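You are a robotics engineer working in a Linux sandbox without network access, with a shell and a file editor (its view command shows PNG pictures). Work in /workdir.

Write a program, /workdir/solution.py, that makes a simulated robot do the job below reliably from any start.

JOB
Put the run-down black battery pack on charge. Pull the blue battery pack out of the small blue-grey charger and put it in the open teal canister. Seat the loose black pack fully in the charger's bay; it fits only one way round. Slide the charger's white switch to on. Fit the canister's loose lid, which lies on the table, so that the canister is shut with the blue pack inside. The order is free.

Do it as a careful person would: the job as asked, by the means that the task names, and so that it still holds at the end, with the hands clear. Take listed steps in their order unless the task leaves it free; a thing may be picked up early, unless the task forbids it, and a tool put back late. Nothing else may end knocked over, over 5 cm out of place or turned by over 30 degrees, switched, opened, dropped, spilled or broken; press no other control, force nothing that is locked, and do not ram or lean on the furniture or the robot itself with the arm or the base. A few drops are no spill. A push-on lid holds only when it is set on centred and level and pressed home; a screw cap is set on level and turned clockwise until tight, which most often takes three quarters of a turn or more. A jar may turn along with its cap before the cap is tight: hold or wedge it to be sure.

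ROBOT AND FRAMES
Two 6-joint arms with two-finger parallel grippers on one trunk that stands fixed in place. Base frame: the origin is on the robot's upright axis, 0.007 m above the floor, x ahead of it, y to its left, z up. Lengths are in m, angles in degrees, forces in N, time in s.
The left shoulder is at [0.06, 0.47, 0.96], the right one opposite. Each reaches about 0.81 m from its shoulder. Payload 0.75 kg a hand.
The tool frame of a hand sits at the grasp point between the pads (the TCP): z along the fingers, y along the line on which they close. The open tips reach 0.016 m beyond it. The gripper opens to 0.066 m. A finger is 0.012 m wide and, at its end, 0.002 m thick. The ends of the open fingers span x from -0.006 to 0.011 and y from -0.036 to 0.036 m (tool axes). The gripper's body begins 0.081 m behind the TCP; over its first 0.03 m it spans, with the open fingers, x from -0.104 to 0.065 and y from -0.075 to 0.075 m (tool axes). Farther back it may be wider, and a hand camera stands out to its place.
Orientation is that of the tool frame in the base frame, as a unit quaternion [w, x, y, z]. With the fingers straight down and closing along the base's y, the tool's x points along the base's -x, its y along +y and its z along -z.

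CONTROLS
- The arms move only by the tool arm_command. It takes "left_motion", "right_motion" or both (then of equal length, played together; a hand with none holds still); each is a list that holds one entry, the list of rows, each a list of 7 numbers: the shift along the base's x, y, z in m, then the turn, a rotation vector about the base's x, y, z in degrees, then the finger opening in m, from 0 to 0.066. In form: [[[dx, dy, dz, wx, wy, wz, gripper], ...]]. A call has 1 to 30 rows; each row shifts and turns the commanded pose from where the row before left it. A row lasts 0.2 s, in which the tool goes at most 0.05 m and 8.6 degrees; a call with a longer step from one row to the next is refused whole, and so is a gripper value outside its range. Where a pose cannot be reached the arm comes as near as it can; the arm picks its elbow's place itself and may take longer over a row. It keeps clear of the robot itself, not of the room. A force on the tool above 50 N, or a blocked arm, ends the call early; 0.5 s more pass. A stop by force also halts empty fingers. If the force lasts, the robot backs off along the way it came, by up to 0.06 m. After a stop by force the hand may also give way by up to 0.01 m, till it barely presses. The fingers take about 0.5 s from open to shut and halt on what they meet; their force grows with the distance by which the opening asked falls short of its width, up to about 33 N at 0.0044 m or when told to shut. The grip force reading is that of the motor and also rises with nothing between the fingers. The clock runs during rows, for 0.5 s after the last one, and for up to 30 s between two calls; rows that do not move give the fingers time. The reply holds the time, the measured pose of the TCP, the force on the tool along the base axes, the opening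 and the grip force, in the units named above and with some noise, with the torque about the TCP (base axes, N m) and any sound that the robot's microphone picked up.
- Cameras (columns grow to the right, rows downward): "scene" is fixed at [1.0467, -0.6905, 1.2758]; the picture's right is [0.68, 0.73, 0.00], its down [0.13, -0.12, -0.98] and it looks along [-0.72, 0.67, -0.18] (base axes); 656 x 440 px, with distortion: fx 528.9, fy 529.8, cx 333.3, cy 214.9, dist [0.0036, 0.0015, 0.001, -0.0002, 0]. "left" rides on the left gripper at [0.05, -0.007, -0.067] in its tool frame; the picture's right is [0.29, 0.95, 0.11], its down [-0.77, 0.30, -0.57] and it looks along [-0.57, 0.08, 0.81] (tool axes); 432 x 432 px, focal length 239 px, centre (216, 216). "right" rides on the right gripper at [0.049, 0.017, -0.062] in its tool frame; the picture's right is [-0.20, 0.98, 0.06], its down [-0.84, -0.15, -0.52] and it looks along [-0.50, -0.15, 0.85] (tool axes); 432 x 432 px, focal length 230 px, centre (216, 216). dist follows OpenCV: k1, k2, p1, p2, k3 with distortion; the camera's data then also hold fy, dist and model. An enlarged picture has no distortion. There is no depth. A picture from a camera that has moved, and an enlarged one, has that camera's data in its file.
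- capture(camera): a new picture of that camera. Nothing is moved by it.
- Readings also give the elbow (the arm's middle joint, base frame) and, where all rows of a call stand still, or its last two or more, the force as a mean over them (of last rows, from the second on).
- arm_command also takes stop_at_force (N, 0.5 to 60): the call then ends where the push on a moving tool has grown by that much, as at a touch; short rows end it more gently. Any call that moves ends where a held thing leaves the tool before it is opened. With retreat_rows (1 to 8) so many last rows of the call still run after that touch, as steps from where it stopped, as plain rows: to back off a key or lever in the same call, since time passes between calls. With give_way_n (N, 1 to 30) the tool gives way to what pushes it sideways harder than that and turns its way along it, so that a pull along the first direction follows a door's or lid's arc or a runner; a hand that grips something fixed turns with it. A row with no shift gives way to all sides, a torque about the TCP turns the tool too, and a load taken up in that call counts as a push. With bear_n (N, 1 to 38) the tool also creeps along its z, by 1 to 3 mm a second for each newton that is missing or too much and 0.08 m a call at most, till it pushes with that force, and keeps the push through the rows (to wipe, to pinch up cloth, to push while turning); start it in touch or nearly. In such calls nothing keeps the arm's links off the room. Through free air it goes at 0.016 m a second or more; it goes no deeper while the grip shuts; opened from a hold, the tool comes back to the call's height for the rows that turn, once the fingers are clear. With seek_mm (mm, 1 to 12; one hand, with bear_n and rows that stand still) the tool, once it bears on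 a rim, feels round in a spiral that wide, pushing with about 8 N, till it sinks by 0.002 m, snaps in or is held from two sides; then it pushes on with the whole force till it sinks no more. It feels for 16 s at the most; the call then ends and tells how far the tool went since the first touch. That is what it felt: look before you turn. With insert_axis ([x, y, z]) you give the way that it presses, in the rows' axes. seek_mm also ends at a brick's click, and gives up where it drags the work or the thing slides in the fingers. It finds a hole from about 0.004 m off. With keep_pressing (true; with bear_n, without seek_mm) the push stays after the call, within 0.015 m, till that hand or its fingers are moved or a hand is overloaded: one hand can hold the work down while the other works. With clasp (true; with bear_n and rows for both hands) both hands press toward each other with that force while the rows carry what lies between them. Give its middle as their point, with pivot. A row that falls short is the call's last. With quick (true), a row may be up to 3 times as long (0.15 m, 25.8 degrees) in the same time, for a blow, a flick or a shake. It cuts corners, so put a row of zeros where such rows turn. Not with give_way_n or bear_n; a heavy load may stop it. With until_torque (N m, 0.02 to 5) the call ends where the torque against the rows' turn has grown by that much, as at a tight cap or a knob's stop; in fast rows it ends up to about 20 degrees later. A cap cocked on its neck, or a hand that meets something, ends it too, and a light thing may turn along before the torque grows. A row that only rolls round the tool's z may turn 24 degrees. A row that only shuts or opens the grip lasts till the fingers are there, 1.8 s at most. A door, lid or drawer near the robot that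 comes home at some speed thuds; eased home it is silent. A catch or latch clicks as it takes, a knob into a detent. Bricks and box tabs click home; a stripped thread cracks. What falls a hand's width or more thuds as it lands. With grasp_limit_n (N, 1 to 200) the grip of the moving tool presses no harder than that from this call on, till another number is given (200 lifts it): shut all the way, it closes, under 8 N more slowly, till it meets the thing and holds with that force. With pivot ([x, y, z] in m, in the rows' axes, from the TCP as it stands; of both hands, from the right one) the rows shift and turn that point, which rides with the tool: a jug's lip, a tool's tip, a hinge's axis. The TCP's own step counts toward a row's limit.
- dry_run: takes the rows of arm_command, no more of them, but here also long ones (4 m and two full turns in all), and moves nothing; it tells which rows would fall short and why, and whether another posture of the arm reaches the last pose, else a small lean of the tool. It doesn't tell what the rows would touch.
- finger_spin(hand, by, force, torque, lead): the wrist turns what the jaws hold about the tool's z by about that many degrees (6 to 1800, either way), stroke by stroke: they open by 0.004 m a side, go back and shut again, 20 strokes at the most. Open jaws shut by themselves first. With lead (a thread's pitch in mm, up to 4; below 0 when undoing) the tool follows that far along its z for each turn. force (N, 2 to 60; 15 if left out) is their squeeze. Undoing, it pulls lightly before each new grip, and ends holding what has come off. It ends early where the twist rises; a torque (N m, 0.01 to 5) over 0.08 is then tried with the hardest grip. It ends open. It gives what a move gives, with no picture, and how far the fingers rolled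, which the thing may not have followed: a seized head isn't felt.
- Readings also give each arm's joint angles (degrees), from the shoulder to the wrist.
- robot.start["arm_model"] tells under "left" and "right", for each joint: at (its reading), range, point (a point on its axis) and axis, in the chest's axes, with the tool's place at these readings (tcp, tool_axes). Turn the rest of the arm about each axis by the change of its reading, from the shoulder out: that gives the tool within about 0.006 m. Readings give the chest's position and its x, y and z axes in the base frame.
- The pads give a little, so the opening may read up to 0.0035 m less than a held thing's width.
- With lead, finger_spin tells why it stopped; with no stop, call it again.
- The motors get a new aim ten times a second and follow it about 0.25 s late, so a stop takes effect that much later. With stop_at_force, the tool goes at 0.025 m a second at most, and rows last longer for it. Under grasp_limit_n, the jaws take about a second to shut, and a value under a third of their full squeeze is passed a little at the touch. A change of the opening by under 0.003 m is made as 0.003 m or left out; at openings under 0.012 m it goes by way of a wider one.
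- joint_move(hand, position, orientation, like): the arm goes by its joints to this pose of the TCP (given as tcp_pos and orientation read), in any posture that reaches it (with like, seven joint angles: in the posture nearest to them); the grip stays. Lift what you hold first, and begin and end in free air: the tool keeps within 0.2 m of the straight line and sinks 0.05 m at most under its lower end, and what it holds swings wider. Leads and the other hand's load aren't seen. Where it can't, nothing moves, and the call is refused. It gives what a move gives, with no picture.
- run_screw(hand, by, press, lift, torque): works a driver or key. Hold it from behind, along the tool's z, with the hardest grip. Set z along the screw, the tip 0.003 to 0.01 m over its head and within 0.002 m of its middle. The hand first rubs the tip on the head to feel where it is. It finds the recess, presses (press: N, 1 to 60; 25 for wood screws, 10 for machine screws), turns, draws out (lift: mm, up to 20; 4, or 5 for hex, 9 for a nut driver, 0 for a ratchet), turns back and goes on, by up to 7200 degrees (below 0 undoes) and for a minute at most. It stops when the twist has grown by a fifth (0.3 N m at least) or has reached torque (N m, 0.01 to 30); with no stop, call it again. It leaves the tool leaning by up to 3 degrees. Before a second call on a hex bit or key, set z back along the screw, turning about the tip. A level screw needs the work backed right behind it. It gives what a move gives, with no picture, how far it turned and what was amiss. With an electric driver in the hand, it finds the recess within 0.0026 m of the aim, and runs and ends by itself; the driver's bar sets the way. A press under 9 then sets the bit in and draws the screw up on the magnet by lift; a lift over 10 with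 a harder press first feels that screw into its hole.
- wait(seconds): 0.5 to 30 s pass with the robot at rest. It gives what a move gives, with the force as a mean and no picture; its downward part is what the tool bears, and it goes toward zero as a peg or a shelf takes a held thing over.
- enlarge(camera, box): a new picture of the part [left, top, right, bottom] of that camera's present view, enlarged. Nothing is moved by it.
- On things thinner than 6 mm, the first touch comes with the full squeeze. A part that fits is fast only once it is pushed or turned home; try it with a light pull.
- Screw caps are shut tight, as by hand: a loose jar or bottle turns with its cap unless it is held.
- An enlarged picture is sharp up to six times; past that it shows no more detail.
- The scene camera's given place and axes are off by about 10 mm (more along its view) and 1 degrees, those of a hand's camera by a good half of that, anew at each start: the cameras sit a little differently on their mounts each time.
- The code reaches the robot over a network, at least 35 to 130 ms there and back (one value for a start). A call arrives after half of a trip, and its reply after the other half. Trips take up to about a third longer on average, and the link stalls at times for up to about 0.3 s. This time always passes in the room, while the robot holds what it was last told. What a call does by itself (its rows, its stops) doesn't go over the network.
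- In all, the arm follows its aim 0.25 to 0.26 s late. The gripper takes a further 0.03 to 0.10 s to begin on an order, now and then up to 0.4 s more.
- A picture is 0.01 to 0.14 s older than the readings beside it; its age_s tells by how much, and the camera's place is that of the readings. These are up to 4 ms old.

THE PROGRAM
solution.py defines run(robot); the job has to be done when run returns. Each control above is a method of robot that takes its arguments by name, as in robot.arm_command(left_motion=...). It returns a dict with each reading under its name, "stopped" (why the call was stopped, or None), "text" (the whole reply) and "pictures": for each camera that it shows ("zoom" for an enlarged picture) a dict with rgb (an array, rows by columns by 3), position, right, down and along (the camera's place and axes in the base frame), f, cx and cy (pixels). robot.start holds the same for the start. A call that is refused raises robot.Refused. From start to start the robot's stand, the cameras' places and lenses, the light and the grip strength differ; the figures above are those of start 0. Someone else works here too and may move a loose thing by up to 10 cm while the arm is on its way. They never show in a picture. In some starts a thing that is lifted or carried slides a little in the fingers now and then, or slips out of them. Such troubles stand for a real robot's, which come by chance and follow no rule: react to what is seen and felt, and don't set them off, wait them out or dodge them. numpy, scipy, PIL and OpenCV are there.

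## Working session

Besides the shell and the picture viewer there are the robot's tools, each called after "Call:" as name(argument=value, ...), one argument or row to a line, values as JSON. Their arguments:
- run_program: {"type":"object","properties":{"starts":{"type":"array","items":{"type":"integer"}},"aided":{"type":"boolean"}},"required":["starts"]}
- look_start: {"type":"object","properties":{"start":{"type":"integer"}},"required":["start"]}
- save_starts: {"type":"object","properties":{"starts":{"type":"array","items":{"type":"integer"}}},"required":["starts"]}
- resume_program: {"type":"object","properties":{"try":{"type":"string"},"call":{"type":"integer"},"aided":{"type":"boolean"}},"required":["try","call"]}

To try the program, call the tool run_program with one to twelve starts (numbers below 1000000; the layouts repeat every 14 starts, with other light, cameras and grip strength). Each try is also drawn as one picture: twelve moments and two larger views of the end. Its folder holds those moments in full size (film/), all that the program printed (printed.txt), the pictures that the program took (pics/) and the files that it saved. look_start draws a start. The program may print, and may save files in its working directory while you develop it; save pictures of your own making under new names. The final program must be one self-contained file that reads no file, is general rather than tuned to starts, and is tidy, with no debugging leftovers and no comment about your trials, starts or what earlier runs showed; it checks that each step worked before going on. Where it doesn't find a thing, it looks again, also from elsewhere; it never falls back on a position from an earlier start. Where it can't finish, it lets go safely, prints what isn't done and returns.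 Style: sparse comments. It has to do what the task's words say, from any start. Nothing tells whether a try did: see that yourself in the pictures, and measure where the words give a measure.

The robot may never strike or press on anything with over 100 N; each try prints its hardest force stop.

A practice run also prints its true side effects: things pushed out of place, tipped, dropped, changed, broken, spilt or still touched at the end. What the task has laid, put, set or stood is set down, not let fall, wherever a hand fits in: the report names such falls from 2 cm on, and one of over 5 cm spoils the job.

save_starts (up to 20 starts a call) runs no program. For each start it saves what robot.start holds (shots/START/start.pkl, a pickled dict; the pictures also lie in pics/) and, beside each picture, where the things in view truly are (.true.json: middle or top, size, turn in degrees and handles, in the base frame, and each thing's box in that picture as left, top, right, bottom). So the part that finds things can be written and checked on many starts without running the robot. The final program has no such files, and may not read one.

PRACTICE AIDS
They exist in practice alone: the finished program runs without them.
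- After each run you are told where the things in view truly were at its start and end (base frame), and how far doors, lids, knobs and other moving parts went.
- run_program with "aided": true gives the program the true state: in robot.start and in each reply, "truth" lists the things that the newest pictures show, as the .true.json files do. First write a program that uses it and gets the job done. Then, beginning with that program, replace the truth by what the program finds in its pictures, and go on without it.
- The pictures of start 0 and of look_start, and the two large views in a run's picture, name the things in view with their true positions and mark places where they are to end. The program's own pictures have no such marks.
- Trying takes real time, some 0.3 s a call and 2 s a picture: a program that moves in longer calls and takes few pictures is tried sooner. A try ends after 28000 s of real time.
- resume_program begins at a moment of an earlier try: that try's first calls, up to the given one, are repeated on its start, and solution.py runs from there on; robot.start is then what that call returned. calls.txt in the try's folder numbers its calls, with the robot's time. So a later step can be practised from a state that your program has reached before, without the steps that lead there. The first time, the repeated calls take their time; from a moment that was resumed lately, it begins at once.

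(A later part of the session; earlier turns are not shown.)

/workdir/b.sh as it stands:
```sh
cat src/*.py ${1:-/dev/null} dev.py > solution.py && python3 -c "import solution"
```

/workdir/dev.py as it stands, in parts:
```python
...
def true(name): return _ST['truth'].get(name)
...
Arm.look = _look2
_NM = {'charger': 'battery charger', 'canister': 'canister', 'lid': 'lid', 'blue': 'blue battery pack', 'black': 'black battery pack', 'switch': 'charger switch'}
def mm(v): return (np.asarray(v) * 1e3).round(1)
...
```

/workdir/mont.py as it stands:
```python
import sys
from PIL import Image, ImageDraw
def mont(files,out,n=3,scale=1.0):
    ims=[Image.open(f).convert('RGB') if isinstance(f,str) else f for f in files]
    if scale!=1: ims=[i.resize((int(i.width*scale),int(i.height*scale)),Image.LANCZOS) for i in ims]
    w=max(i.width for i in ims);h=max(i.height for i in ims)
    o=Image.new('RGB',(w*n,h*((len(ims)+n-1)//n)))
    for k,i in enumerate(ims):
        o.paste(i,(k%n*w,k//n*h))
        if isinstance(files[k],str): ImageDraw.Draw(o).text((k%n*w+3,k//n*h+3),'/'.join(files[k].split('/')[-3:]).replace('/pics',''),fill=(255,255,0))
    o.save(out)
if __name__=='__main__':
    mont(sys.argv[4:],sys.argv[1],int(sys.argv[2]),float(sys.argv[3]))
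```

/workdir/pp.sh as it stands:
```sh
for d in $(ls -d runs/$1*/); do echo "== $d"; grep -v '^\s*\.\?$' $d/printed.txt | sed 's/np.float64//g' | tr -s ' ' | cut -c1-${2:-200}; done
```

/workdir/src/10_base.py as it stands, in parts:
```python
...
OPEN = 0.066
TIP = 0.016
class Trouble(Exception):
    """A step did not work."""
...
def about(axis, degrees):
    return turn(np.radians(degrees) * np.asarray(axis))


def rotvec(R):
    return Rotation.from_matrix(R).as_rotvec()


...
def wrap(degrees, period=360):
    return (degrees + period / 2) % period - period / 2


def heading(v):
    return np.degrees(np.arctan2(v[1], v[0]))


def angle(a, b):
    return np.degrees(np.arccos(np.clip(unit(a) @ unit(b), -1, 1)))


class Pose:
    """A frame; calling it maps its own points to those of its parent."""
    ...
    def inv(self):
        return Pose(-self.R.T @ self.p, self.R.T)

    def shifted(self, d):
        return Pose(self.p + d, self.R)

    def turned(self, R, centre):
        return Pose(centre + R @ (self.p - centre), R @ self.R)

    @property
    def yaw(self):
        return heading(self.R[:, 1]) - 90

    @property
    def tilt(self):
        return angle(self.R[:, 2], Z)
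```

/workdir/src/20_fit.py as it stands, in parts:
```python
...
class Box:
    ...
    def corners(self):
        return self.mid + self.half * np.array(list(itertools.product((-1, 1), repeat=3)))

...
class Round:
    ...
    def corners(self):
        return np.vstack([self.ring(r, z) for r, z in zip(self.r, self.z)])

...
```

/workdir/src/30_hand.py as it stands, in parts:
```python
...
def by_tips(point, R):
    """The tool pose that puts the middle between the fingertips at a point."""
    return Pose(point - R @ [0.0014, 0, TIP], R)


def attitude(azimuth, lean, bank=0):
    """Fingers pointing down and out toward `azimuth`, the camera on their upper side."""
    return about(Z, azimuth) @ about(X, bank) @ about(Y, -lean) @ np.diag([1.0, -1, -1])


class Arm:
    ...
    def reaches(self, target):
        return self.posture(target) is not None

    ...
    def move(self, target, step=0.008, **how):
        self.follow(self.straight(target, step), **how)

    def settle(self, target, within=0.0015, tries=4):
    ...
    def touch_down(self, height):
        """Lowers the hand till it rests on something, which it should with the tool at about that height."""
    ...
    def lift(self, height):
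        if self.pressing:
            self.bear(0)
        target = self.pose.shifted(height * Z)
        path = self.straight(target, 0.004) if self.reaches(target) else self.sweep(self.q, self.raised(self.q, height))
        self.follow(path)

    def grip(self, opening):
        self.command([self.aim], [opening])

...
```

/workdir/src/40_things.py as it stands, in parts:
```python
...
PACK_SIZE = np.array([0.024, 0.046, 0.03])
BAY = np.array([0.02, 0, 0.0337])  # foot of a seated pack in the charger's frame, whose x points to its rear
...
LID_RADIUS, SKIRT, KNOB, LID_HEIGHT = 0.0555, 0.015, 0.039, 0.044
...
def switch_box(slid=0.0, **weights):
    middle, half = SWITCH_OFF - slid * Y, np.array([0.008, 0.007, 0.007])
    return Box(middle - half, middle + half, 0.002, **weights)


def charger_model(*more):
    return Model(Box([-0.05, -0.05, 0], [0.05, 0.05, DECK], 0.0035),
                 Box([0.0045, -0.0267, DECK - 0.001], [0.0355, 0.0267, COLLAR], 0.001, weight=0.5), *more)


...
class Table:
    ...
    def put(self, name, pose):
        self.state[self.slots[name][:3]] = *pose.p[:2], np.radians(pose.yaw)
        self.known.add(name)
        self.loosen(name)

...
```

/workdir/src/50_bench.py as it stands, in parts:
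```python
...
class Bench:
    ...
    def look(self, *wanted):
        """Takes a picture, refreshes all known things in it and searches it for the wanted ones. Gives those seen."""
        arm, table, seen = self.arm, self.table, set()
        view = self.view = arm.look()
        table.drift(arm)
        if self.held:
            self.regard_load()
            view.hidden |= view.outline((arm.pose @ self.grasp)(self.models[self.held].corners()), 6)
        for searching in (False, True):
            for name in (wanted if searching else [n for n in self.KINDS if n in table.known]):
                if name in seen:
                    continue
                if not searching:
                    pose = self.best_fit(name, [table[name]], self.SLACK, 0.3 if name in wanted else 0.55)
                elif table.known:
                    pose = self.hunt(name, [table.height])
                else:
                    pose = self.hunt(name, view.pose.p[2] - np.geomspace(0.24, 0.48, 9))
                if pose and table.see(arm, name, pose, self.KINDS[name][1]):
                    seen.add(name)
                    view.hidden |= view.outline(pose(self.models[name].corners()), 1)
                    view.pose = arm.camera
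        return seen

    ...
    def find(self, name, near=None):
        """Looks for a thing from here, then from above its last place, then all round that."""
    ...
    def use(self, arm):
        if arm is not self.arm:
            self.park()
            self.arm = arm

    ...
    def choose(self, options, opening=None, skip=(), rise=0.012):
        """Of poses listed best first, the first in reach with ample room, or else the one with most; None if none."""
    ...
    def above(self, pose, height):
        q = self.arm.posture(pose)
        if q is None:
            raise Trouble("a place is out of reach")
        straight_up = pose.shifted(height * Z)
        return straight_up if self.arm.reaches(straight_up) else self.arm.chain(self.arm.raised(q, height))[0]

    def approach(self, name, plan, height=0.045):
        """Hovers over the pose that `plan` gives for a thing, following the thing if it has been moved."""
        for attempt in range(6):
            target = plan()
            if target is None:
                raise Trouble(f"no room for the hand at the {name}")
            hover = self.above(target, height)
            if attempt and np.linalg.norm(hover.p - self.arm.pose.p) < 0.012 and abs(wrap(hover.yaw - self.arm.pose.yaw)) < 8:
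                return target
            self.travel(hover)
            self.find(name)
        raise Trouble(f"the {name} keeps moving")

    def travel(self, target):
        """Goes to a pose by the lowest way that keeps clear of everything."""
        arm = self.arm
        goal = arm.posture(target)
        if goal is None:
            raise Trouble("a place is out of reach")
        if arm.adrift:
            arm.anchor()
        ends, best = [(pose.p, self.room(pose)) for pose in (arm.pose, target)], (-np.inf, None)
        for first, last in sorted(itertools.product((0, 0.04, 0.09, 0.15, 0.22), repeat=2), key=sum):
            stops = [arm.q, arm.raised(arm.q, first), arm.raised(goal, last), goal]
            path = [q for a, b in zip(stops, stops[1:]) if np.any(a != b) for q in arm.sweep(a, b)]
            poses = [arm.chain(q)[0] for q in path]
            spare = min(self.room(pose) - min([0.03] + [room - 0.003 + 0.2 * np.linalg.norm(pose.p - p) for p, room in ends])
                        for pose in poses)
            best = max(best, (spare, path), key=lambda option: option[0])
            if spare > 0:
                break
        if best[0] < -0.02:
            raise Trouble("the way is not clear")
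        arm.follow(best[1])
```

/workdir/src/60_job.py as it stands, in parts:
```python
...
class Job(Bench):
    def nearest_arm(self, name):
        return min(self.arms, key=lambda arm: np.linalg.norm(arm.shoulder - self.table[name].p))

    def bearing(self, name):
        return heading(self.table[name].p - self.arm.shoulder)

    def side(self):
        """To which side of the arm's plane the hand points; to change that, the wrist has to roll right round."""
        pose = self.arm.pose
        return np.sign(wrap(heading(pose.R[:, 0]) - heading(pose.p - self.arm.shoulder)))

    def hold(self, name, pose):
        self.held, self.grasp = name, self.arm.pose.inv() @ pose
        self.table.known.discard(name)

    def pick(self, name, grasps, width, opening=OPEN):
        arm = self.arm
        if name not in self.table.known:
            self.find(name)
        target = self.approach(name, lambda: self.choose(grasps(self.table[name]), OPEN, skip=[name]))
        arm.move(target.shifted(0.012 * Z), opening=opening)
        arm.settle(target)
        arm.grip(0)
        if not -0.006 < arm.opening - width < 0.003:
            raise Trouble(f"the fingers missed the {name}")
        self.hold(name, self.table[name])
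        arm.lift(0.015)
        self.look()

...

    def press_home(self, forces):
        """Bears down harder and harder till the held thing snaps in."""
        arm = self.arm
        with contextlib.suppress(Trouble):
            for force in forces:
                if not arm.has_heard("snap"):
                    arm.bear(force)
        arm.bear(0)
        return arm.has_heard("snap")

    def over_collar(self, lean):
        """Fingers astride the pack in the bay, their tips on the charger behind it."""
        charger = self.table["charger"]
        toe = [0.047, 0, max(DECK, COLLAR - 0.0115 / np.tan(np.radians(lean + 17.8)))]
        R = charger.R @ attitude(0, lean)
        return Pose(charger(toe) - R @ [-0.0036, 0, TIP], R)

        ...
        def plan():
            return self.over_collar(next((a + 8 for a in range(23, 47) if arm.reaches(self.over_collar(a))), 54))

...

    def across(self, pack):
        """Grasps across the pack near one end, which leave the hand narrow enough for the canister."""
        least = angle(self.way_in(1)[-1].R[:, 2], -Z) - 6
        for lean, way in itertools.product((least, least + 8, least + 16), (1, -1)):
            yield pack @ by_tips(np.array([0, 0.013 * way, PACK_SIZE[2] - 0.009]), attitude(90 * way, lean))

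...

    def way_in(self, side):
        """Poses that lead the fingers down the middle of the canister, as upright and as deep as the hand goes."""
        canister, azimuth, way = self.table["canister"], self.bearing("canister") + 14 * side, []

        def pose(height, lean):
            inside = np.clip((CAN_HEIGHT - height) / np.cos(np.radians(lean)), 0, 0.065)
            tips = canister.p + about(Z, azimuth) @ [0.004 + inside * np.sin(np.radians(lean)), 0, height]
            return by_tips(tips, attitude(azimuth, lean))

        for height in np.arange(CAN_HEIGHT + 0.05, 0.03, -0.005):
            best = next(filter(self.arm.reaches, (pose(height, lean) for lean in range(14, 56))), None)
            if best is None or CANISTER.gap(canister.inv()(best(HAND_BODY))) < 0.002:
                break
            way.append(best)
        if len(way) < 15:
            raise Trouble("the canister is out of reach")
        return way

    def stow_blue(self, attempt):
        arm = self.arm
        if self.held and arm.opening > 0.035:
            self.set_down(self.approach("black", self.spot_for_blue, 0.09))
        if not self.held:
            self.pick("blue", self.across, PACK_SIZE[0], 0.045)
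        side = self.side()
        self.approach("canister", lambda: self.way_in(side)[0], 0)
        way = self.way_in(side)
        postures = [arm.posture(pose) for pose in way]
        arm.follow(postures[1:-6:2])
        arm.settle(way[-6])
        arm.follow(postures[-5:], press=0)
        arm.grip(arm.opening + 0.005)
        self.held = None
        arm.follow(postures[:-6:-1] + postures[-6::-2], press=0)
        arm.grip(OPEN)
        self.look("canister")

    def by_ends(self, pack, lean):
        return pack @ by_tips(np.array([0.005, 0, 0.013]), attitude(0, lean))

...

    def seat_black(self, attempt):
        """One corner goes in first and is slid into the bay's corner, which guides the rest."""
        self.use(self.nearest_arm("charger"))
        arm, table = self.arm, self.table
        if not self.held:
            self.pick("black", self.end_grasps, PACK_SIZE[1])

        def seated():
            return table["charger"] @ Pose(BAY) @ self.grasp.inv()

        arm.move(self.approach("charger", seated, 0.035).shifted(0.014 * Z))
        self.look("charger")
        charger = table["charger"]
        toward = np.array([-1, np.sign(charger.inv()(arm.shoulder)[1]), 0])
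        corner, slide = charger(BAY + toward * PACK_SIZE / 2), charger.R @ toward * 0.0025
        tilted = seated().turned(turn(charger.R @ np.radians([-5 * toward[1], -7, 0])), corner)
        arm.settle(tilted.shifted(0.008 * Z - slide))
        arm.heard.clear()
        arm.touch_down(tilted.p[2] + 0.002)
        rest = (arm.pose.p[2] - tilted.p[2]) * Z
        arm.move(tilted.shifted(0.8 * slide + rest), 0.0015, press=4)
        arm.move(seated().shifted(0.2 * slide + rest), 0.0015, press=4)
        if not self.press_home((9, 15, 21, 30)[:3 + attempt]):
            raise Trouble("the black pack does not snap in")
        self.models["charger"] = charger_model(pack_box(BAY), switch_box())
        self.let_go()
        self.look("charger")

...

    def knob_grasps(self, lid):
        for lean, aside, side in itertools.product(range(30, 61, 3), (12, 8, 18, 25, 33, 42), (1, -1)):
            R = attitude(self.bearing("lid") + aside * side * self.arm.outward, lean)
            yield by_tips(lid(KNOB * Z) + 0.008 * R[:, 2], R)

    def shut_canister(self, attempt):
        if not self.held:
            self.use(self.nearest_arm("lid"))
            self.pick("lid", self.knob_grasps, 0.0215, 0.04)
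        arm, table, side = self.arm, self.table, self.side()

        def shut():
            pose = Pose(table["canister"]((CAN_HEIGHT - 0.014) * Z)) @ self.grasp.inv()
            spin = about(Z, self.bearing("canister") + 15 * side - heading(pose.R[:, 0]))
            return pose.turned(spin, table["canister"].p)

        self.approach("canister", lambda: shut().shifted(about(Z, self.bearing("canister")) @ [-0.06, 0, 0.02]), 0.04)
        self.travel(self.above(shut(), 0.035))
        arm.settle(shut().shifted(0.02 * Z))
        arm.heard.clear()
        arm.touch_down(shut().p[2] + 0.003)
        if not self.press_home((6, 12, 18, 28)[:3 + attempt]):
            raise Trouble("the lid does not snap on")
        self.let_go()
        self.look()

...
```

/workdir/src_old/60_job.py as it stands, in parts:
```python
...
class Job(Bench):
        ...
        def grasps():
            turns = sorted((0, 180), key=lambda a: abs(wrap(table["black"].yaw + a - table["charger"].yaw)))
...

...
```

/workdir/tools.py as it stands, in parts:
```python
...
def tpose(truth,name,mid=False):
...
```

View /workdir/start0/pics/000_scene.png

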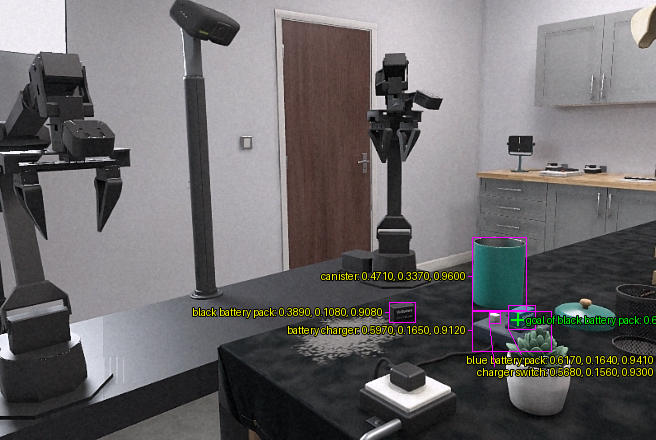

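```bash
cd /workdir && ls runs | tail -5; ./pp.sh 025 170 | head -120; cat sh.py tools.py lg.py
```

```text
024_start7
025_start15
025_start3
025_start4
025_start5
== runs/025_start15/
[10|4] look#0 charger : charg 0.93/2[1 6 1]
[10|5] look#1 canister,lid,black : charg 0.93/1[2 6 2] canis 0.99/1[-4 1 5] lid 0.94/0[-5 6 5] black 0.93/0[ 2 -1 4]
[10|5] STEP pull_blue
[20|7] look#2 charger : charg 0.93/1[1 1 4]
[23|9] settle [-2 0 -1] o59.0 z947.2 L31 F1 [20 0 30] yaw 0 tilt 0/0 @[ 590 -219 911]
[25|10] grip 0 o41.2 z947.3 L31 F-1 [20 0 30] yaw 0 tilt 0/0 @[ 589 -220 911]
[26|11] grip 0.0447 o44.3 z947.2 L31 F-0 [20 0 30] yaw 0 tilt 0/0 @[ 589 -220 911]
[28|13] touch_down -0.6 o43.7 z940.4 L31 F13 [20 0 30] yaw 0 tilt 0/0 @[ 589 -220 911]
[30|14] bear 16 o44.5 z940.2 L31 F22 [20 0 30] yaw 0 tilt 0/0 @[ 589 -220 911]
[31|15] grip 0 o41.2 z940.3 L31 F21 [20 0 30] yaw 0 tilt 0/0 @[ 589 -221 911]
[32|16] !! heard: pop
[32|16] pressmove 16 [-1.1 -0.6 -0.1] o41.6 L27.9 F[-12. -7. 13.] [20 0 31] yaw 0 tilt 4/0 @[ 588 -221 911]
[34|17] bear 0 o41.4 z941.5 L28 F-0 [21 0 32] yaw 0 tilt 4/0 @[ 589 -220 911]
[36|18] lift 0.03 o41.2 z973.8 L28 F-8 [22 1 64] yaw 0 tilt 3/0 @[ 590 -220 911]
[36|19] look#3 : HELD 0.85 d[ 0.2 0. -1.7] r[ 0.1 -1.8 -0. ] tilt 1/3
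[36|19] STEP stow_blue
[41|21] look#4 black : HELD 0.97 d[-2.1 0.5 -0.6] r[ 0.3 -3.4 0.3] tilt 3/2 charg 0.89/3[1 2 3]
[45|23] look#5 black : HELD 0.89 d[-0.2 -0.1 0.3] r[ 0.2 -1.3 -0.3] tilt 3/1 canis 0.93/0[0 0 3] black 0.86/2[2 0 3]
[50|25] look#6 black : HELD 0.95 d[ 0. -0.1 0.1] r[-0.5 1. 0.1] tilt 1/3 charg 0.88/2[1 1 4]
[55|27] look#7 black : HELD 0.86 d[-0.2 0. 0. ] r[-0.2 0.2 -0.1] tilt 3/1 canis 0.95/0[0 0 4] black 0.93/1[ 2 -1 4]
[60|29] look#8 black : HELD 0.96 d[ 0. 0. -0.1] r[ 0.2 -0. -0.2] tilt 0/2 charg 0.88/1[1 1 4]
[64|31] look#9 black : HELD 0.90 d[ 0.7 0.4 -0.3] r[ 0.1 -0.5 0.3] tilt 3/1 canis 0.95/0[0 0 4] black 0.88/1[ 2 -1 4]
[69|33] look#10 black : HELD 0.93 d[0.2 0.1 0. ] r[ 0.4 -0.6 -0.1] tilt 0/3 charg 0.87/1[1 1 4]
[74|35] look#11 black : HELD 0.91 d[-0.1 0.1 -0.3] r[-0.3 -0. 0.1] tilt 4/1 canis 0.95/0[0 0 3] black 0.83/2[ 2 -1 3]
[78|37] look#12 black : HELD 0.95 d[-0.1 -0.1 0.1] r[-0.1 0.3 -0.2] tilt 0/3 charg 0.88/0[1 1 3]
[83|39] look#13 black : HELD 0.91 d[ 0.3 0.2 -0.1] r[-0. -0.1 0. ] tilt 4/2 canis 0.96/0[0 0 3] black 0.86/1[ 2 -1 3]
[87|41] look#14 black : HELD 0.91 d[-0.4 0. -0.3] r[ 0.2 -0.1 -0.1] tilt 0/3 charg 0.88/0[1 1 3]
[92|43] look#15 black : HELD 0.90 d[-0. -0.1 0.2] r[-0.3 -0.3 -0.1] tilt 4/1 canis 0.94/0[0 0 3] black 0.90/0[ 2 -1 3]
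[92|43] TROUBLE the black keeps moving
[93|44] grip 0 o41.2 z1142.4 L30 F6 [-132 -255 183] yaw 24 tilt 1/0 @[468 -45 960]
[96|45] lift 0.03 o41.2 z1173.7 L30 F-12 [-134 -256 215] yaw 23 tilt 1/0 @[468 -45 960]
[96|45] STEP stow_blue
[100|47] look#16 black : HELD 0.91 d[ 0.3 0.2 -0.3] r[ 0.3 -0.1 0.1] tilt 0/3 charg 0.87/0[1 1 4]
[104|49] look#17 black : HELD 0.88 d[-0.2 -0.2 0.2] r[-0.4 0.3 -0.2] tilt 4/1 canis 0.96/0[0 0 3] black 0.89/0[ 2 -1 3]
[109|51] look#18 black : HELD 0.92 d[0.1 0. 0. ] r[ 0.4 -0.2 -0.2] tilt 0/3 charg 0.88/0[1 1 4]
[114|53] look#19 black : HELD 0.90 d[ 0.1 -0.1 0.2] r[-0.5 0.2 0. ] tilt 5/2 canis 0.97/0[0 0 4] black 0.94/1[ 2 -1 4]
[118|55] look#20 black : HELD 0.93 d[-0.2 -0. -0.1] r[ 0.1 0.1 -0.1] tilt 0/4 charg 0.87/0[1 1 4]
[123|57] look#21 black : HELD 0.89 d[ 0. 0. -0.1] r[-0.1 -0.1 -0.1] tilt 4/1 canis 0.94/0[0 0 4] black 0.93/0[ 2 -1 4]
[127|59] look#22 black : HELD 0.91 d[ 0.2 0.1 -0.1] r[0.1 0.1 0. ] tilt 0/3 charg 0.87/0[1 1 4]
[132|61] look#23 black : HELD 0.91 d[ 0.2 0.1 -0.1] r[-0.1 -0.2 0.1] tilt 5/1 canis 0.96/0[0 0 4] black 0.86/0[ 2 -1 4]
[136|63] look#24 black : HELD 0.89 d[-0.2 -0.1 -0. ] r[ 0. -0.1 -0.1] tilt 0/4 charg 0.87/0[1 1 4]
[141|65] look#25 black : HELD 0.91 d[ 0.1 0.1 -0.1] r[-0. -0.1 0. ] tilt 4/1 canis 0.94/0[0 0 4] black 0.89/1[ 2 -1 4]
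[146|67] look#26 black : HELD 0.89 d[ 0. -0.1 0.2] r[-0.1 0.3 -0.2] tilt 0/4 charg 0.88/0[1 1 4]
[150|69] look#27 black : HELD 0.91 d[-0.1 -0. -0. ] r[-0.1 -0. -0.1] tilt 4/1 canis 0.95/0[0 0 4] black 0.85/0[ 2 -1 4]
[150|69] TROUBLE the black keeps moving
[152|70] grip 0 o41.2 z1141.2 L30 F6 [-131 -257 182] yaw 24 tilt 1/0 @[468 -45 960]
[154|71] lift 0.03 o41.2 z1169.6 L30 F-12 [-134 -258 211] yaw 24 tilt 1/0 @[468 -45 960]
[154|71] STEP stow_blue
[158|73] look#28 black : HELD 0.90 d[-0.3 -0.1 -0. ] r[-0. 0.3 -0.1] tilt 1/4 charg 0.88/0[1 1 4]
[163|75] look#29 black : HELD 0.93 d[-0. -0.1 0.3] r[-0.2 0.1 -0.2] tilt 5/1 canis 0.97/0[0 0 4] black 0.90/1[ 2 -1 4]
[167|77] look#30 black : HELD 0.90 d[ 0.3 0.3 -0.4] r[ 0.5 -0.6 0.2] tilt 1/3 charg 0.88/0[1 1 4]
[172|79] look#31 black : HELD 0.91 d[-0.1 0. -0.1] r[-0.3 -0.1 0.1] tilt 4/0 canis 0.94/0[0 0 3] black 0.95/0[ 2 -1 4]
[176|81] look#32 black : HELD 0.90 d[0.3 0.1 0.1] r[ 0.1 -0. -0. ] tilt 0/4 charg 0.87/0[1 1 4]
[181|83] look#33 black : HELD 0.90 d[-0.3 -0.2 0.1] r[-0.3 0.4 -0.1] tilt 5/1 canis 0.95/0[0 0 4] black 0.88/0[ 2 -1 4]
[186|85] look#34 black : HELD 0.89 d[ 0.4 0.2 -0.1] r[ 0.4 -0.4 0. ] tilt 1/4 charg 0.87/0[1 1 4]
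[190|87] look#35 black : HELD 0.90 d[-0.1 0. -0. ] r[-0.3 -0.1 -0. ] tilt 5/0 canis 0.95/0[0 0 3] black 0.92/0[ 2 -1 3]
[195|89] look#36 black : HELD 0.89 d[ 0. 0.1 -0.2] r[0.2 0.2 0. ] tilt 0/4 charg 0.88/0[1 1 4]
[200|91] look#37 black : HELD 0.91 d[-0. 0.1 -0. ] r[-0.1 -0.4 0.1] tilt 6/1 canis 0.97/0[0 0 4] black 0.95/4[ 2 -1 3]
[204|93] look#38 black : HELD 0.88 d[-0.2 -0.1 0.1] r[-0.1 0.4 -0.2] tilt 0/5 charg 0.87/0[1 1 3]
[209|95] look#39 black : HELD 0.91 d[0.2 0. 0.1] r[-0.1 0.2 -0.1] tilt 4/0 canis 0.93/0[0 0 3] black 0.86/1[ 2 -1 3]
[209|95] TROUBLE the black keeps moving
[210|96] grip 0 o41.2 z1144.2 L30 F6 [-132 -254 185] yaw 24 tilt 0/0 @[468 -45 960]
[213|97] lift 0.03 o41.2 z1175.1 L31 F-11 [-133 -254 216] yaw 24 tilt 1/0 @[468 -45 960]
[213|97] ENDED gave up
[213|97] cpu 23.9 pics 40
== runs/025_start3/
[10|4] look#0 charger : charg 0.86/1[ 9 -12 0]
[10|5] look#1 canister,lid,black : charg 0.87/0[ 9 -13 0] canis 0.90/1[17 -8 4] lid 0.98/0[ 15 -16 3] black 0.96/0[ 5 -3 3]
[10|5] STEP pull_blue
[22|7] look#2 charger : charg 0.93/8[ 7 9 -3]
[24|9] look#3 charger : charg 0.91/1[ 7 9 -4]
[28|12] settle [ 0 -1 4][ 0 -1 0] o59.0 z952.5 L45 F4 [20 0 30] yaw 0 tilt 0/0 @[ 594 -115 922]
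[30|13] grip 0 o41.6 z952.4 L45 F-1 [20 0 30] yaw 0 tilt 0/0 @[ 594 -115 922]
[31|14] grip 0.0451 o44.7 z952.6 L45 F4 [20 0 30] yaw 0 tilt 0/0 @[ 594 -115 922]
[34|17] touch_down -0.8 o44.7 z944.2 L46 F1 [20 0 30] yaw 0 tilt 0/0 @[ 594 -115 922]
[36|18] bear 16 o44.4 z944.2 L44 F14 [20 1 30] yaw 0 tilt 0/0 @[ 590 -117 922]
[37|19] grip 0 o41.1 z944.2 L44 F10 [20 0 30] yaw 0 tilt 0/0 @[ 588 -117 922]
[38|20] !! heard: pop
[38|20] pressmove 16 [-3.2 -1.2 -0.1] o41.1 L40.2 F[-16. -15. 14.] [20 0 31] yaw 1 tilt 3/0 @[ 585 -118 922]
[39|21] bear 0 o41.1 z944.4 L40 F2 [21 0 31] yaw 0 tilt 3/0 @[ 585 -118 922]
[42|22] lift 0.03 o41.1 z967.1 L40 F-6 [20 1 54] yaw 0 tilt 3/0 @[ 585 -118 922]
[42|23] look#4 : HELD 0.74 d[-1.1 -0.1 -3.9] r[ 0.1 5.4 -0.1] tilt 5/3
[42|23] STEP stow_blue
[46|25] look#5 black : HELD 0.62 d[-0.3 -0.1 0. ] r[ 0.5 -0.1 -0. ] tilt 1/8 charg 0.86/0[ 6 7 -4] black 0.95/0[ 7 7 -2]
[48|27] look#6 black : HELD 0.58 d[-0.5 -0.1 -0. ] r[-0. -0.6 0.1] tilt 1/8 charg 0.85/1[ 6 8 -2]
[54|29] look#7 black : HELD 0.68 d[ 1.5 0.2 -0.4] r[-0.6 -1.7 0.1] tilt 7/12 black 0.89/1[ 7 7 -2]
[59|31] look#8 black : HELD 0.65 d[-0.4 -0.1 -1. ] r[ 0.2 -2.2 -0.1] tilt 2/5 charg 0.85/1[ 6 8 -1]
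[64|33] look#9 black : HELD 0.74 d[0.1 0.1 0. ] r[-0.3 -0.1 0.1] tilt 9/12 black 0.91/3[ 7 7 -1]
[69|35] look#10 black : HELD 0.91 d[-2.3 0. -2.6] r[ 0.7 -6.1 -0.1] tilt 6/3 charg 0.85/1[ 6 8 -1] lid 0.93/1[ 6 9 -1] black 0.99/0[ 7 7 -1]
[71|37] look#11 black : HELD 0.96 d[ 0.6 0. -0.4] r[-0.4 -0.7 -0.1] tilt 1/3 charg 0.87/0[ 7 8 -1] lid 0.88/0[ 6 9 -1]
[76|39] look#12 black : HELD 0.87 d[-0. 0. 0.1] r[-0.3 0.1 0.1] tilt 16/12 black 0.91/1[ 7 7 -1]
[81|41] look#13 black : HELD 0.92 d[ 0.2 0. -0.2] r[ 0.2 0. -0.2] tilt 1/3 charg 0.86/1[ 7 8 -1] lid 0.87/0[ 6 10 -1]
[86|43] look#14 black : HELD 0.88 d[-0.4 -0. -0.1] r[-0.3 -0.1 0.2] tilt 16/12 black 0.95/0[ 7 7 -1]
[86|43] TROUBLE the black keeps moving
[87|44] grip 0 o41.1 z1146.4 L30 F7 [-164 -268 184] yaw 22 tilt 12/0 @[443 35 971]
[89|45] lift 0.03 o41.1 z1177.0 L30 F-14 [-163 -268 215] yaw 22 tilt 12/0 @[443 35 971]
[89|45] STEP stow_blue
[94|47] look#15 black : HELD 0.96 d[0.6 0. 0. ] r[ 0.1 -0.2 -0.3] tilt 0/4 charg 0.87/0[ 7 8 -1] lid 0.87/1[ 6 10 -1]
[99|49] look#16 black : HELD 0.86 d[-0.2 -0. 0. ] r[-0.2 0.2 0.2] tilt 16/12 black 0.90/1[ 7 7 -1]
[103|51] look#17 black : HELD 0.84 d[ 0.1 -0. -0.1] r[ 0.1 -0.1 -0.2] tilt 1/3 charg 0.81/0[ 7 8 -1] lid 0.86/0[ 6 10 -1]
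[108|53] look#18 black : HELD 0.85 d[-0.4 -0. 0.2] r[-0.1 0.5 0.1] tilt 16/12 black 0.92/1[ 7 7 -1]
[112|55] look#19 black : HELD 0.94 d[ 0.1 0. -0.4] r[ 0. -0.5 -0.2] tilt 0/4 charg 0.81/1[7 8 0] lid 0.87/0[ 6 10 0]
[117|57] look#20 black : HELD 0.87 d[0.1 0. 0.1] r[-0.1 -0.5 0.1] tilt 17/12 black 0.93/1[7 7 0]
[122|59] look#21 black : HELD 0.93 d[ 0.1 -0. -0.2] r[ 0.1 0.1 -0.1] tilt 0/4 charg 0.81/0[7 8 0] lid 0.86/0[ 6 10 0]
[126|61] look#22 black : HELD 0.88 d[0.1 0. 0. ] r[-0.2 -0.3 0.1] tilt 17/12 black 0.96/0[7 7 0]
[131|63] look#23 black : HELD 0.97 d[-0. -0. -0.] r[ 0.2 0.1 -0.1] tilt 0/5 charg 0.82/0[7 8 0] lid 0.87/0[ 6 10 0]
[136|65] look#24 black : HELD 0.89 d[-0.2 0. 0.2] r[-0.2 0.4 0.1] tilt 17/13 black 0.94/1[7 7 0]
[140|67] look#25 black : HELD 0.96 d[0.1 0. 0.1] r[ 0.2 -0.5 -0.2] tilt 0/4 charg 0.81/1[7 8 0] lid 0.87/1[ 6 10 0]
[145|69] look#26 black : HELD 0.91 d[-0. -0. -0.1] r[0. 0.2 0.2] tilt 17/12 black 0.88/0[7 7 0]
[145|69] TROUBLE the black keeps moving
[146|70] grip 0 o40.9 z1145.9 L30 F4 [-164 -268 184] yaw 21 tilt 12/0 @[443 35 971]
[148|71] lift 0.03 o40.9 z1176.5 L30 F-14 [-165 -269 214] yaw 22 tilt 12/0 @[443 35 971]
[148|71] STEP stow_blue
[152|73] look#27 black : HELD 0.99 d[ 0.1 -0. -0.2] r[ 0. 0.1 -0.1] tilt 0/5 charg 0.83/1[7 8 0] lid 0.87/0[ 6 10 0]
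[157|75] look#28 black : HELD 0.91 d[0. 0. 0.1] r[-0. -0.3 0.2] tilt 17/12 black 0.88/0[7 7 0]
[162|77] look#29 black : HELD 0.99 d[0. 0. 0.1] r[ 0.1 -0.2 -0.1] tilt 0/5 charg 0.83/0[7 8 0] lid 0.87/0[ 6 10 0]
[167|79] look#30 black : HELD 0.87 d[-0.1 0. 0. ] r[-0.1 0.4 -0. ] tilt 17/12 black 0.95/1[7 7 0]
[171|81] look#31 black : HELD 0.96 d[ 0.1 -0. -0.1] r[-0. -0.3 -0.1] tilt 0/5 charg 0.82/0[7 8 0] lid 0.86/0[ 6 10 0]
[176|83] look#32 black : HELD 0.85 d[-0. -0. -0.1] r[-0.1 0.3 0.1] tilt 17/12 black 0.94/1[7 7 0]
# sh.py run idx,idx.. [k] [ncols] : pictures with the fits drawn
from lg import *
MOD={'charger':charger_model(switch_box()),'canister':CANISTER,'lid':LID,'blue':PACK,'black':PACK}
ims=[];k=float(sys.argv[1]);nc=int(sys.argv[2])
for arg in sys.argv[3:]:
    pat,idx=arg.split(':')
    for n,L in logs(pat):
        for i in (range(len(L)) if idx=='' else map(int,idx.split(','))):
            e=L[i];v=view_of(e)
            ims.append(draw(v,[(MOD[f[0]],v.pose@Pose(f[1],f[2])) for f in e['fits']],2,text=f"{n} #{i} t{e['t']:.0f}"))
mont(ims,'pics/a.png',nc,k/2)
import glob,pickle,json,sys,os
exec(''.join(open(f).read() for f in sorted(glob.glob('/workdir/src/*.py'))))
from PIL import Image
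from mont import mont
np.set_printoptions(precision=4,suppress=True,linewidth=200)
def loadpic(f):
    p=json.load(open(f.replace('.png','.json')));p['rgb']=np.array(Image.open(f).convert('RGB'));return p
def draw(view,items,k=2,crop=None,text=None):
    im=cv2.resize(view.rgb,None,fx=k,fy=k,interpolation=cv2.INTER_CUBIC);allp=[]
    for n,(m,p) in enumerate(items):
        if p is None: continue
        e=m.edges(p.inv()(view.pose.p));uv=view.project(p(e[:,:3]));ok=view.shows(uv)
        for u,o in zip(uv,ok):
            if np.abs(u).max()<3000: cv2.circle(im,tuple(int(round(x)) for x in (u+0.5)*k-0.5),1 if k>1 else 0,[(255,0,0),(255,255,0),(255,0,255),(0,255,0)][n%4] if o else (0,0,255),-1)
        allp+=list(uv[ok])
    if crop and allp:
        c=((np.min(allp,0)+np.max(allp,0))/2*k).astype(int);x=int(np.clip(c[0]-crop//2,0,max(0,im.shape[1]-crop)));y=int(np.clip(c[1]-crop//2,0,max(0,im.shape[0]-crop)));im=np.ascontiguousarray(im[y:y+crop,x:x+crop])
    if text: cv2.putText(im,text,(3,14),0,0.45,(255,255,0),1)
    return Image.fromarray(im)
def tpose(truth,name,mid=False):
    for t in truth or []:
        if t['name']==name: return Pose([t['centre'][0],t['centre'][1],t['centre'][2] if mid else t['foot_top_z'][0]],about(Z,t['yaw']+90))
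from tools import *
def logs(pat):
    for f in sorted(glob.glob(f'/workdir/runs/{pat}/log.pkl')):
        yield f.split('/')[-2],pickle.load(open(f,'rb'))
def view_of(e):
    v=View(e['pic']);v.pose=Pose(*e['cam']);tool=Pose(*e['tool']);v.on_tool=tool.inv()@v.pose
    v.hidden=np.max([v.outline(tool(piece),4) for piece in Fingers(e['opening']).pieces()],0)
    return v
if __name__=='__main__':
    ims=[]
    for pat in sys.argv[4:]:
      for n,L in logs(pat):
        ims+=[draw(View(e['pic']),[],1,text=f"{n[4:]} #{i} c{e['n']}") for i,e in enumerate(L)]
    mont(ims,sys.argv[1],int(sys.argv[2]),float(sys.argv[3]))
```

```bash
cd /workdir && cat t10.py | head -50; python3 - <<'E'
import json,glob
for s in range(14):
    T={}
    for f in glob.glob(f'shots/{s}/pics/*.true.json'):
        d=json.load(open(f))
        for t in (d if isinstance(d,list) else d.get('things',d.get('truth'))): T[t['name']]=t
    print(s,' '.join(f"{n[:7]}({t['centre'][0]:.2f},{t['centre'][1]:.2f},{t.get('yaw')})" for n,t in sorted(T.items()) if 'switch' not in n and 'blue' not in n))
E
```

```text
from lg import *
ims=[];rows=[]
for n,L in logs('0[12]*'):
    if int(n[:3])<14: continue
    for e in L:
        if 'fits' not in e or 'cam' not in e: continue
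        v=None
        for f in e['fits']:
            if f[0] in('black','blue') and f[3]>0.9:
                v=v or view_of(e);P=v.pose@Pose(f[1],f[2]);eye=P.inv()(v.pose.p)
                g=np.dstack([*np.meshgrid(*[np.linspace(-0.65,0.65,9)]*2),np.ones((9,9))]);b=PACK.parts[0]
                c=sample(v.rgb,v.project(P(b.mid+b.half*g))).reshape(-1,3).mean(0)+8;rows.append((f[0],c[1]/c[0],c[2]/c[0],c[2]/c[1]))
                s=np.sign(eye[0])
                if f[0]=='black' and abs(eye[0])/np.linalg.norm(eye)>0.5 and np.linalg.norm(eye)<0.3:
                    yy,zz=np.meshgrid(np.linspace(-.023,.023,138)*s,np.linspace(.03,0,90));uv=v.project(P(np.dstack([0*yy+.012*s,yy,zz])))
                    if v.shows(uv).all(): ims.append(Image.fromarray(sample(v.rgb,uv)))
for k in('black','blue'):
    a=np.array([r[1:] for r in rows if r[0]==k]);print(k,len(a),a.min(0),a.max(0))
print(len(ims))
ims=[i.resize((276,180)) for i in ims[::max(1,len(ims)//3)][:3]]
for pat,i in(('024_start7',9),('021_start14',12)):
    for n,L in logs(pat):
        v=view_of(L[i]);im=v.rgb.copy();m=blueness(im);im[m&(np.indices(m.shape).sum(0)%2==0)]=(255,0,0);ims.append(Image.fromarray(im).resize((276,276)))
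W=Image.new('RGB',(276*len(ims),276))
for k,i in enumerate(ims):W.paste(i,(276*k,0))
W.save('pics/a.png')Traceback (most recent call last):
  File "<stdin>", line 7, in <module>
  File "<stdin>", line 7, in <genexpr>
KeyError: 'centre'
```

```bash
cd /workdir && cat > off.py <<'E'
from tools import *
import time
NM = {'charger': 'battery charger', 'canister': 'canister', 'lid': 'lid', 'black': 'black battery pack'}
class Fake:
    class Refused(Exception): pass
    def __init__(s,n): s.start=pickle.load(open(f'/workdir/shots/{n}/start.pkl','rb'))
def layout(n):
    T={}
    for f in glob.glob(f'/workdir/runs/01[01]_start*/log.pkl'):
        if int(f.split('start')[1].split('/')[0])%14==n%14:
            for e in pickle.load(open(f,'rb'))[::-1]:
                for t in e['truth']:
                    if 'centre' in t: T[t['name']]=t
    for f in glob.glob(f'/workdir/shots/{n}/pics/*.true.json'):
        d=json.load(open(f))
        for t in (d if isinstance(d,list) else d.get('things',d.get('truth'))):
            if 'centre' in t: T[t['name']]=t
    return list(T.values())
def job(n):
    j=Job(Fake(n));T=layout(n)
    for k,v in NM.items():
        p=tpose(T,v)
        if p is None: print('missing',n,k);continue
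        if k in('charger','black'): p=Pose(p.p,about(Z,wrap(p.yaw,180)))
        j.table.state[0]=p.p[2];j.table.put(k,p)
    j.arm=j.nearest_arm('charger')
    return j
if __name__=='__main__':
    for n in range(14):
        j=job(n);print(n,j.arm.side[0],'z%.3f'%j.table.height,' '.join(f"{k[:3]}({j.table[k].p[0]:.2f},{j.table[k].p[1]:.2f},{j.table[k].yaw:.0f})" for k in NM))
E
python3 off.py
```

```text
0 l z0.893 cha(0.60,0.17,-5) can(0.47,0.34,-5) lid(0.65,0.35,-20) bla(0.39,0.11,-22)
1 r z0.892 cha(0.59,-0.22,-6) can(0.47,-0.04,-6) lid(0.64,-0.03,3) bla(0.42,-0.26,-5)
2 r z0.897 cha(0.57,-0.16,0) can(0.43,-0.00,0) lid(0.57,0.05,57) bla(0.38,-0.26,-17)
3 r z0.903 cha(0.59,-0.12,4) can(0.44,0.04,4) lid(0.61,0.02,17) bla(0.41,-0.19,10)
4 r z0.899 cha(0.61,-0.27,-5) can(0.48,-0.10,-5) lid(0.67,-0.11,-59) bla(0.44,-0.34,-20)
5 l z0.897 cha(0.61,0.12,6) can(0.45,0.27,6) lid(0.60,0.34,30) bla(0.44,0.00,19)
6 r z0.897 cha(0.59,-0.26,-2) can(0.46,-0.09,-2) lid(0.66,-0.07,44) bla(0.39,-0.34,3)
7 l z0.906 cha(0.56,0.18,-2) can(0.43,0.34,-2) lid(0.61,0.39,-31) bla(0.36,0.13,6)
8 l z0.903 cha(0.59,0.19,-4) can(0.46,0.36,-4) lid(0.66,0.35,-26) bla(0.39,0.12,-17)
9 r z0.906 cha(0.58,-0.21,-5) can(0.46,-0.04,-5) lid(0.63,-0.08,41) bla(0.40,-0.26,9)
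10 r z0.906 cha(0.55,-0.16,-1) can(0.41,-0.00,-1) lid(0.58,0.04,10) bla(0.38,-0.25,16)
11 r z0.896 cha(0.62,-0.27,-7) can(0.50,-0.09,-7) lid(0.72,-0.13,1) bla(0.44,-0.31,-6)
12 r z0.910 cha(0.56,-0.18,-1) can(0.42,-0.02,-1) lid(0.64,-0.04,3) bla(0.38,-0.27,1)
13 r z0.893 cha(0.61,-0.27,-7) can(0.49,-0.10,-7) lid(0.66,-0.14,-8) bla(0.41,-0.33,-1)
```

```bash
cd /workdir && python3 - <<'E'
import re
p='src/50_bench.py';s=open(p).read()
a=s.index('    def approach(');b=s.index('    def travel(')
s=s[:a]+'''    def approach(self, name, plan, height=0.045, insist=True):
        """Hovers over the pose that `plan` gives, and plans anew till a look at the named thing changes nothing."""
        hover = None
        for _ in range(6):
            target = plan()
            if target is None:
                raise Trouble("there is no room for the hand")
            before, hover = hover, self.above(target, height)
            if not hover.near(self.arm.pose, 0.012, 8):
                self.travel(hover)
            if before and hover.near(before, 0.012, 8):
                return target
            if insist:
                self.find(name)
            else:
                self.look(name)
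        raise Trouble(f"the {name} keeps moving")

'''+s[b:]
open(p,'w').write(s)
p='src/10_base.py';s=open(p).read()
s=s.replace('''    @property
    def yaw(''','''    def near(self, other, distance, degrees):
        return np.linalg.norm(self.p - other.p) < distance and np.linalg.norm(rotvec(self.R @ other.R.T)) < np.radians(degrees)

    @property
    def yaw(''')
open(p,'w').write(s)
p='src/60_job.py';s=open(p).read()
a=s.index('    def pick(');b=s.index('    def press_home(')
s=s[:a]+'''    def pick(self, name, grasps):
        arm, table = self.arm, self.table
        target = self.approach(name, lambda: self.choose([table[name] @ g for g in grasps], OPEN, skip=[name]))
        width = np.ptp(table[name](self.models[name].parts[-1].corners()) @ target.R[:, 1])
        arm.move(target.shifted(0.012 * Z), opening=min(width + 0.021, OPEN))
        arm.settle(target)
        arm.grip(0)
        if not -0.006 < arm.opening - width < 0.003:
            raise Trouble(f"the fingers missed the {name}")
        self.hold(name, table[name])
        arm.lift(0.015)
        self.look()

    def let_go(self, opening=OPEN, height=0.04):
        self.arm.grip(opening)
        self.held = None
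        self.arm.lift(height)
        if opening < OPEN:
            self.arm.grip(OPEN)

    def spot(self, grasps):
        """A hand pose that stands the load before the charger, such that one of the grasps can take it again."""
        arm, charger, most, choice = self.arm, self.table["charger"], 0, None
        ahead = self.bearing("charger") - heading(self.grasp.inv().R[:, 0])
        for aside, x, y in itertools.product((20, 35, 50, -20, 70, -50, 90, -90, 120, -120, 150, -150, 180),
                                             (-0.11, -0.14, -0.17, -0.2), (-0.02, 0.01, -0.05, 0.04, -0.09)):
            place = Pose(charger([x, y, 0]), about(Z, ahead + aside * arm.outward))
            target = place @ self.grasp.inv()
            room = self.room(target.shifted(0.01 * Z), OPEN)
            again = room > most + 0.002 and arm.reaches(target) and self.choose([place @ g for g in grasps], OPEN)
            room = min(room, self.room(again, OPEN)) if again else 0
            if room > most + 0.002:
                most, choice = room, target
                if room > 0.014:
                    break
        return choice

    def set_down(self, grasps):
        arm = self.arm
        target = self.approach("black", lambda: self.spot(grasps), 0.04, insist=False)
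        arm.move(target.shifted(0.01 * Z))
        arm.touch_down(target.p[2])
        self.table.put(self.held, arm.pose @ self.grasp)
        self.let_go()

    def fetch(self, name, grasps):
        """Gets a pack into the fingers by one of these grasps, which are given in the pack's frame."""
        if self.held and not any(self.grasp.inv().near(grasp, 0.008, 14) for grasp in grasps):
            self.set_down(grasps)
        if not self.held:
            if name not in self.table.known:
                self.find(name)
            self.pick(name, grasps)

'''+s[b:]
a=s.index('    def across(');b=s.index('    def way_in(')
s=s[:a]+'''    def across(self):
        """Grasps across the pack near one end, which leave the hand narrow enough for the canister."""
        least = angle(self.way_in(1)[-1].R[:, 2], -Z) - 6
        return [by_tips(np.array([0, 0.013 * way, PACK_SIZE[2] - 0.009]), attitude(90 * way, lean))
                for lean in (least, least + 8, least + 16) for way in (1, -1)]

'''+s[b:]
s=s.replace('''        if self.held and arm.opening > 0.035:
            self.set_down(self.approach("black", self.spot_for_blue, 0.09))
        if not self.held:
            self.pick("blue", self.across, PACK_SIZE[0], 0.045)
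''','''        self.fetch("blue", self.across())
''')
a=s.index('    def by_ends(');b=s.index('    def seat_black(')
s=s[:a]+'''    def by_ends(self):
        """Grasps by the pack's ends, leaning so that the arm reaches the bay with them."""
        def grasp(lean):
            return by_tips(np.array([0.005, 0, 0.013]), attitude(0, lean))

        over_bay = self.table["charger"] @ Pose(BAY + 0.03 * Z)
        least = next((lean for lean in range(30, 50, 2) if self.arm.reaches(over_bay @ grasp(lean - 4))), 50)
        return [grasp(least + more) for more in (0, -4, 8)]

'''+s[b:]
s=s.replace('''        if not self.held:
            self.pick("black", self.end_grasps, PACK_SIZE[1])
''','''        self.fetch("black", self.by_ends())
''')
s=s.replace('''    def knob_grasps(self, lid):
        for lean, aside, side in itertools.product(range(30, 61, 3), (12, 8, 18, 25, 33, 42), (1, -1)):
            R = attitude(self.bearing("lid") + aside * side * self.arm.outward, lean)
            yield by_tips(lid(KNOB * Z) + 0.008 * R[:, 2], R)
''','''    def by_knob(self):
        for lean, aside, side in itertools.product(range(30, 61, 3), (12, 8, 18, 25, 33, 42), (1, -1)):
            R = attitude(self.bearing("lid") - self.table["lid"].yaw + aside * side * self.arm.outward, lean)
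            yield by_tips(KNOB * Z + 0.008 * R[:, 2], R)
''')
s=s.replace('self.pick("lid", self.knob_grasps, 0.0215, 0.04)','self.pick("lid", self.by_knob)')
s=s.replace('for g in grasps], OPEN, skip=[name]))','for g in grasps()], OPEN, skip=[name]))')
s=s.replace('self.fetch("black", self.by_ends())','self.fetch("black", self.by_ends)').replace('self.fetch("blue", self.across())','self.fetch("blue", self.across)')
s=s.replace('''for grasp in grasps):
            self.set_down(grasps)''','''for grasp in grasps()):
            self.set_down(grasps())''')
s=s.replace('''            self.use(self.nearest_arm("lid"))
''','''            if "lid" not in self.table.known:
                self.find("lid")
            self.use(self.nearest_arm("lid"))
''')
open(p,'w').write(s)
p='src/50_bench.py';s=open(p).read()
s=s.replace('if name in seen:','if name in seen or name == self.held:')
open(p,'w').write(s)
E
cat > t11.py <<'E'
from off import *
for n in range(14):
    j=job(n);arm=j.arm;t0=time.time()
    lean=next((a + 8 for a in range(23, 47) if arm.reaches(j.over_collar(a))), 54)
    T=j.over_collar(lean-3);j.held='blue';j.grasp=T.inv()@j.table['charger']@Pose(BAY);j.models['charger']=charger_model(switch_box());arm.opening=0.042
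    g=j.across();s=j.spot(g)
    if s is None: print(n,lean,None);continue
    P=s@j.grasp;c=j.table['charger'].inv()@P
    w=j.way_in(1)
    print(n,lean,c.p,round(c.yaw),'room',round(j.room(s.shifted(.01*Z),OPEN),4),'stow lean',round(angle(w[-1].R[:,2],-Z)),'tip z',round(w[-1]([0,0,TIP])[2]-j.table.height,3),'%.1fs'%(time.time()-t0))
E
python3 t11.py
```

```text
0 33 [-0.11 -0.02  0.  ] -5 room 0.012 stow lean 14 tip z 0.06 0.3s
1 31 [-0.11  0.01  0.  ] 11 room 0.012 stow lean 14 tip z 0.06 0.3s
2 31 [-0.11 -0.02  0.  ] 11 room 0.012 stow lean 14 tip z 0.06 0.4s
3 42 [-0.11 -0.02  0.  ] 10 room 0.0123 stow lean 28 tip z 0.064 0.4s
4 31 [-0.11 -0.02  0.  ] 5 room 0.012 stow lean 14 tip z 0.06 0.3s
5 47 [-0.11 -0.02  0.  ] -18 room 0.0157 stow lean 14 tip z 0.06 0.1s
6 31 [-0.11 -0.02  0.  ] 4 room 0.012 stow lean 14 tip z 0.06 0.3s
7 31 [-0.11 -0.02  0.  ] -8 room 0.012 stow lean 14 tip z 0.06 0.3s
8 31 [-0.11 -0.02  0.  ] -4 room 0.012 stow lean 14 tip z 0.06 0.3s
9 31 [-0.11 -0.02  0.  ] 11 room 0.012 stow lean 14 tip z 0.06 0.3s
10 31 [-0.11 -0.02  0.  ] 13 room 0.012 stow lean 14 tip z 0.06 0.3s
11 31 [-0.11 -0.02  0.  ] 7 room 0.012 stow lean 14 tip z 0.06 0.3s
12 31 [-0.11 -0.02  0.  ] 11 room 0.012 stow lean 14 tip z 0.06 0.3s
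13 31 [-0.11 -0.02  0.  ] 7 room 0.012 stow lean 14 tip z 0.06 0.3s
```

```bash
cd /workdir && ./b.sh
```

```text
(no output)
```

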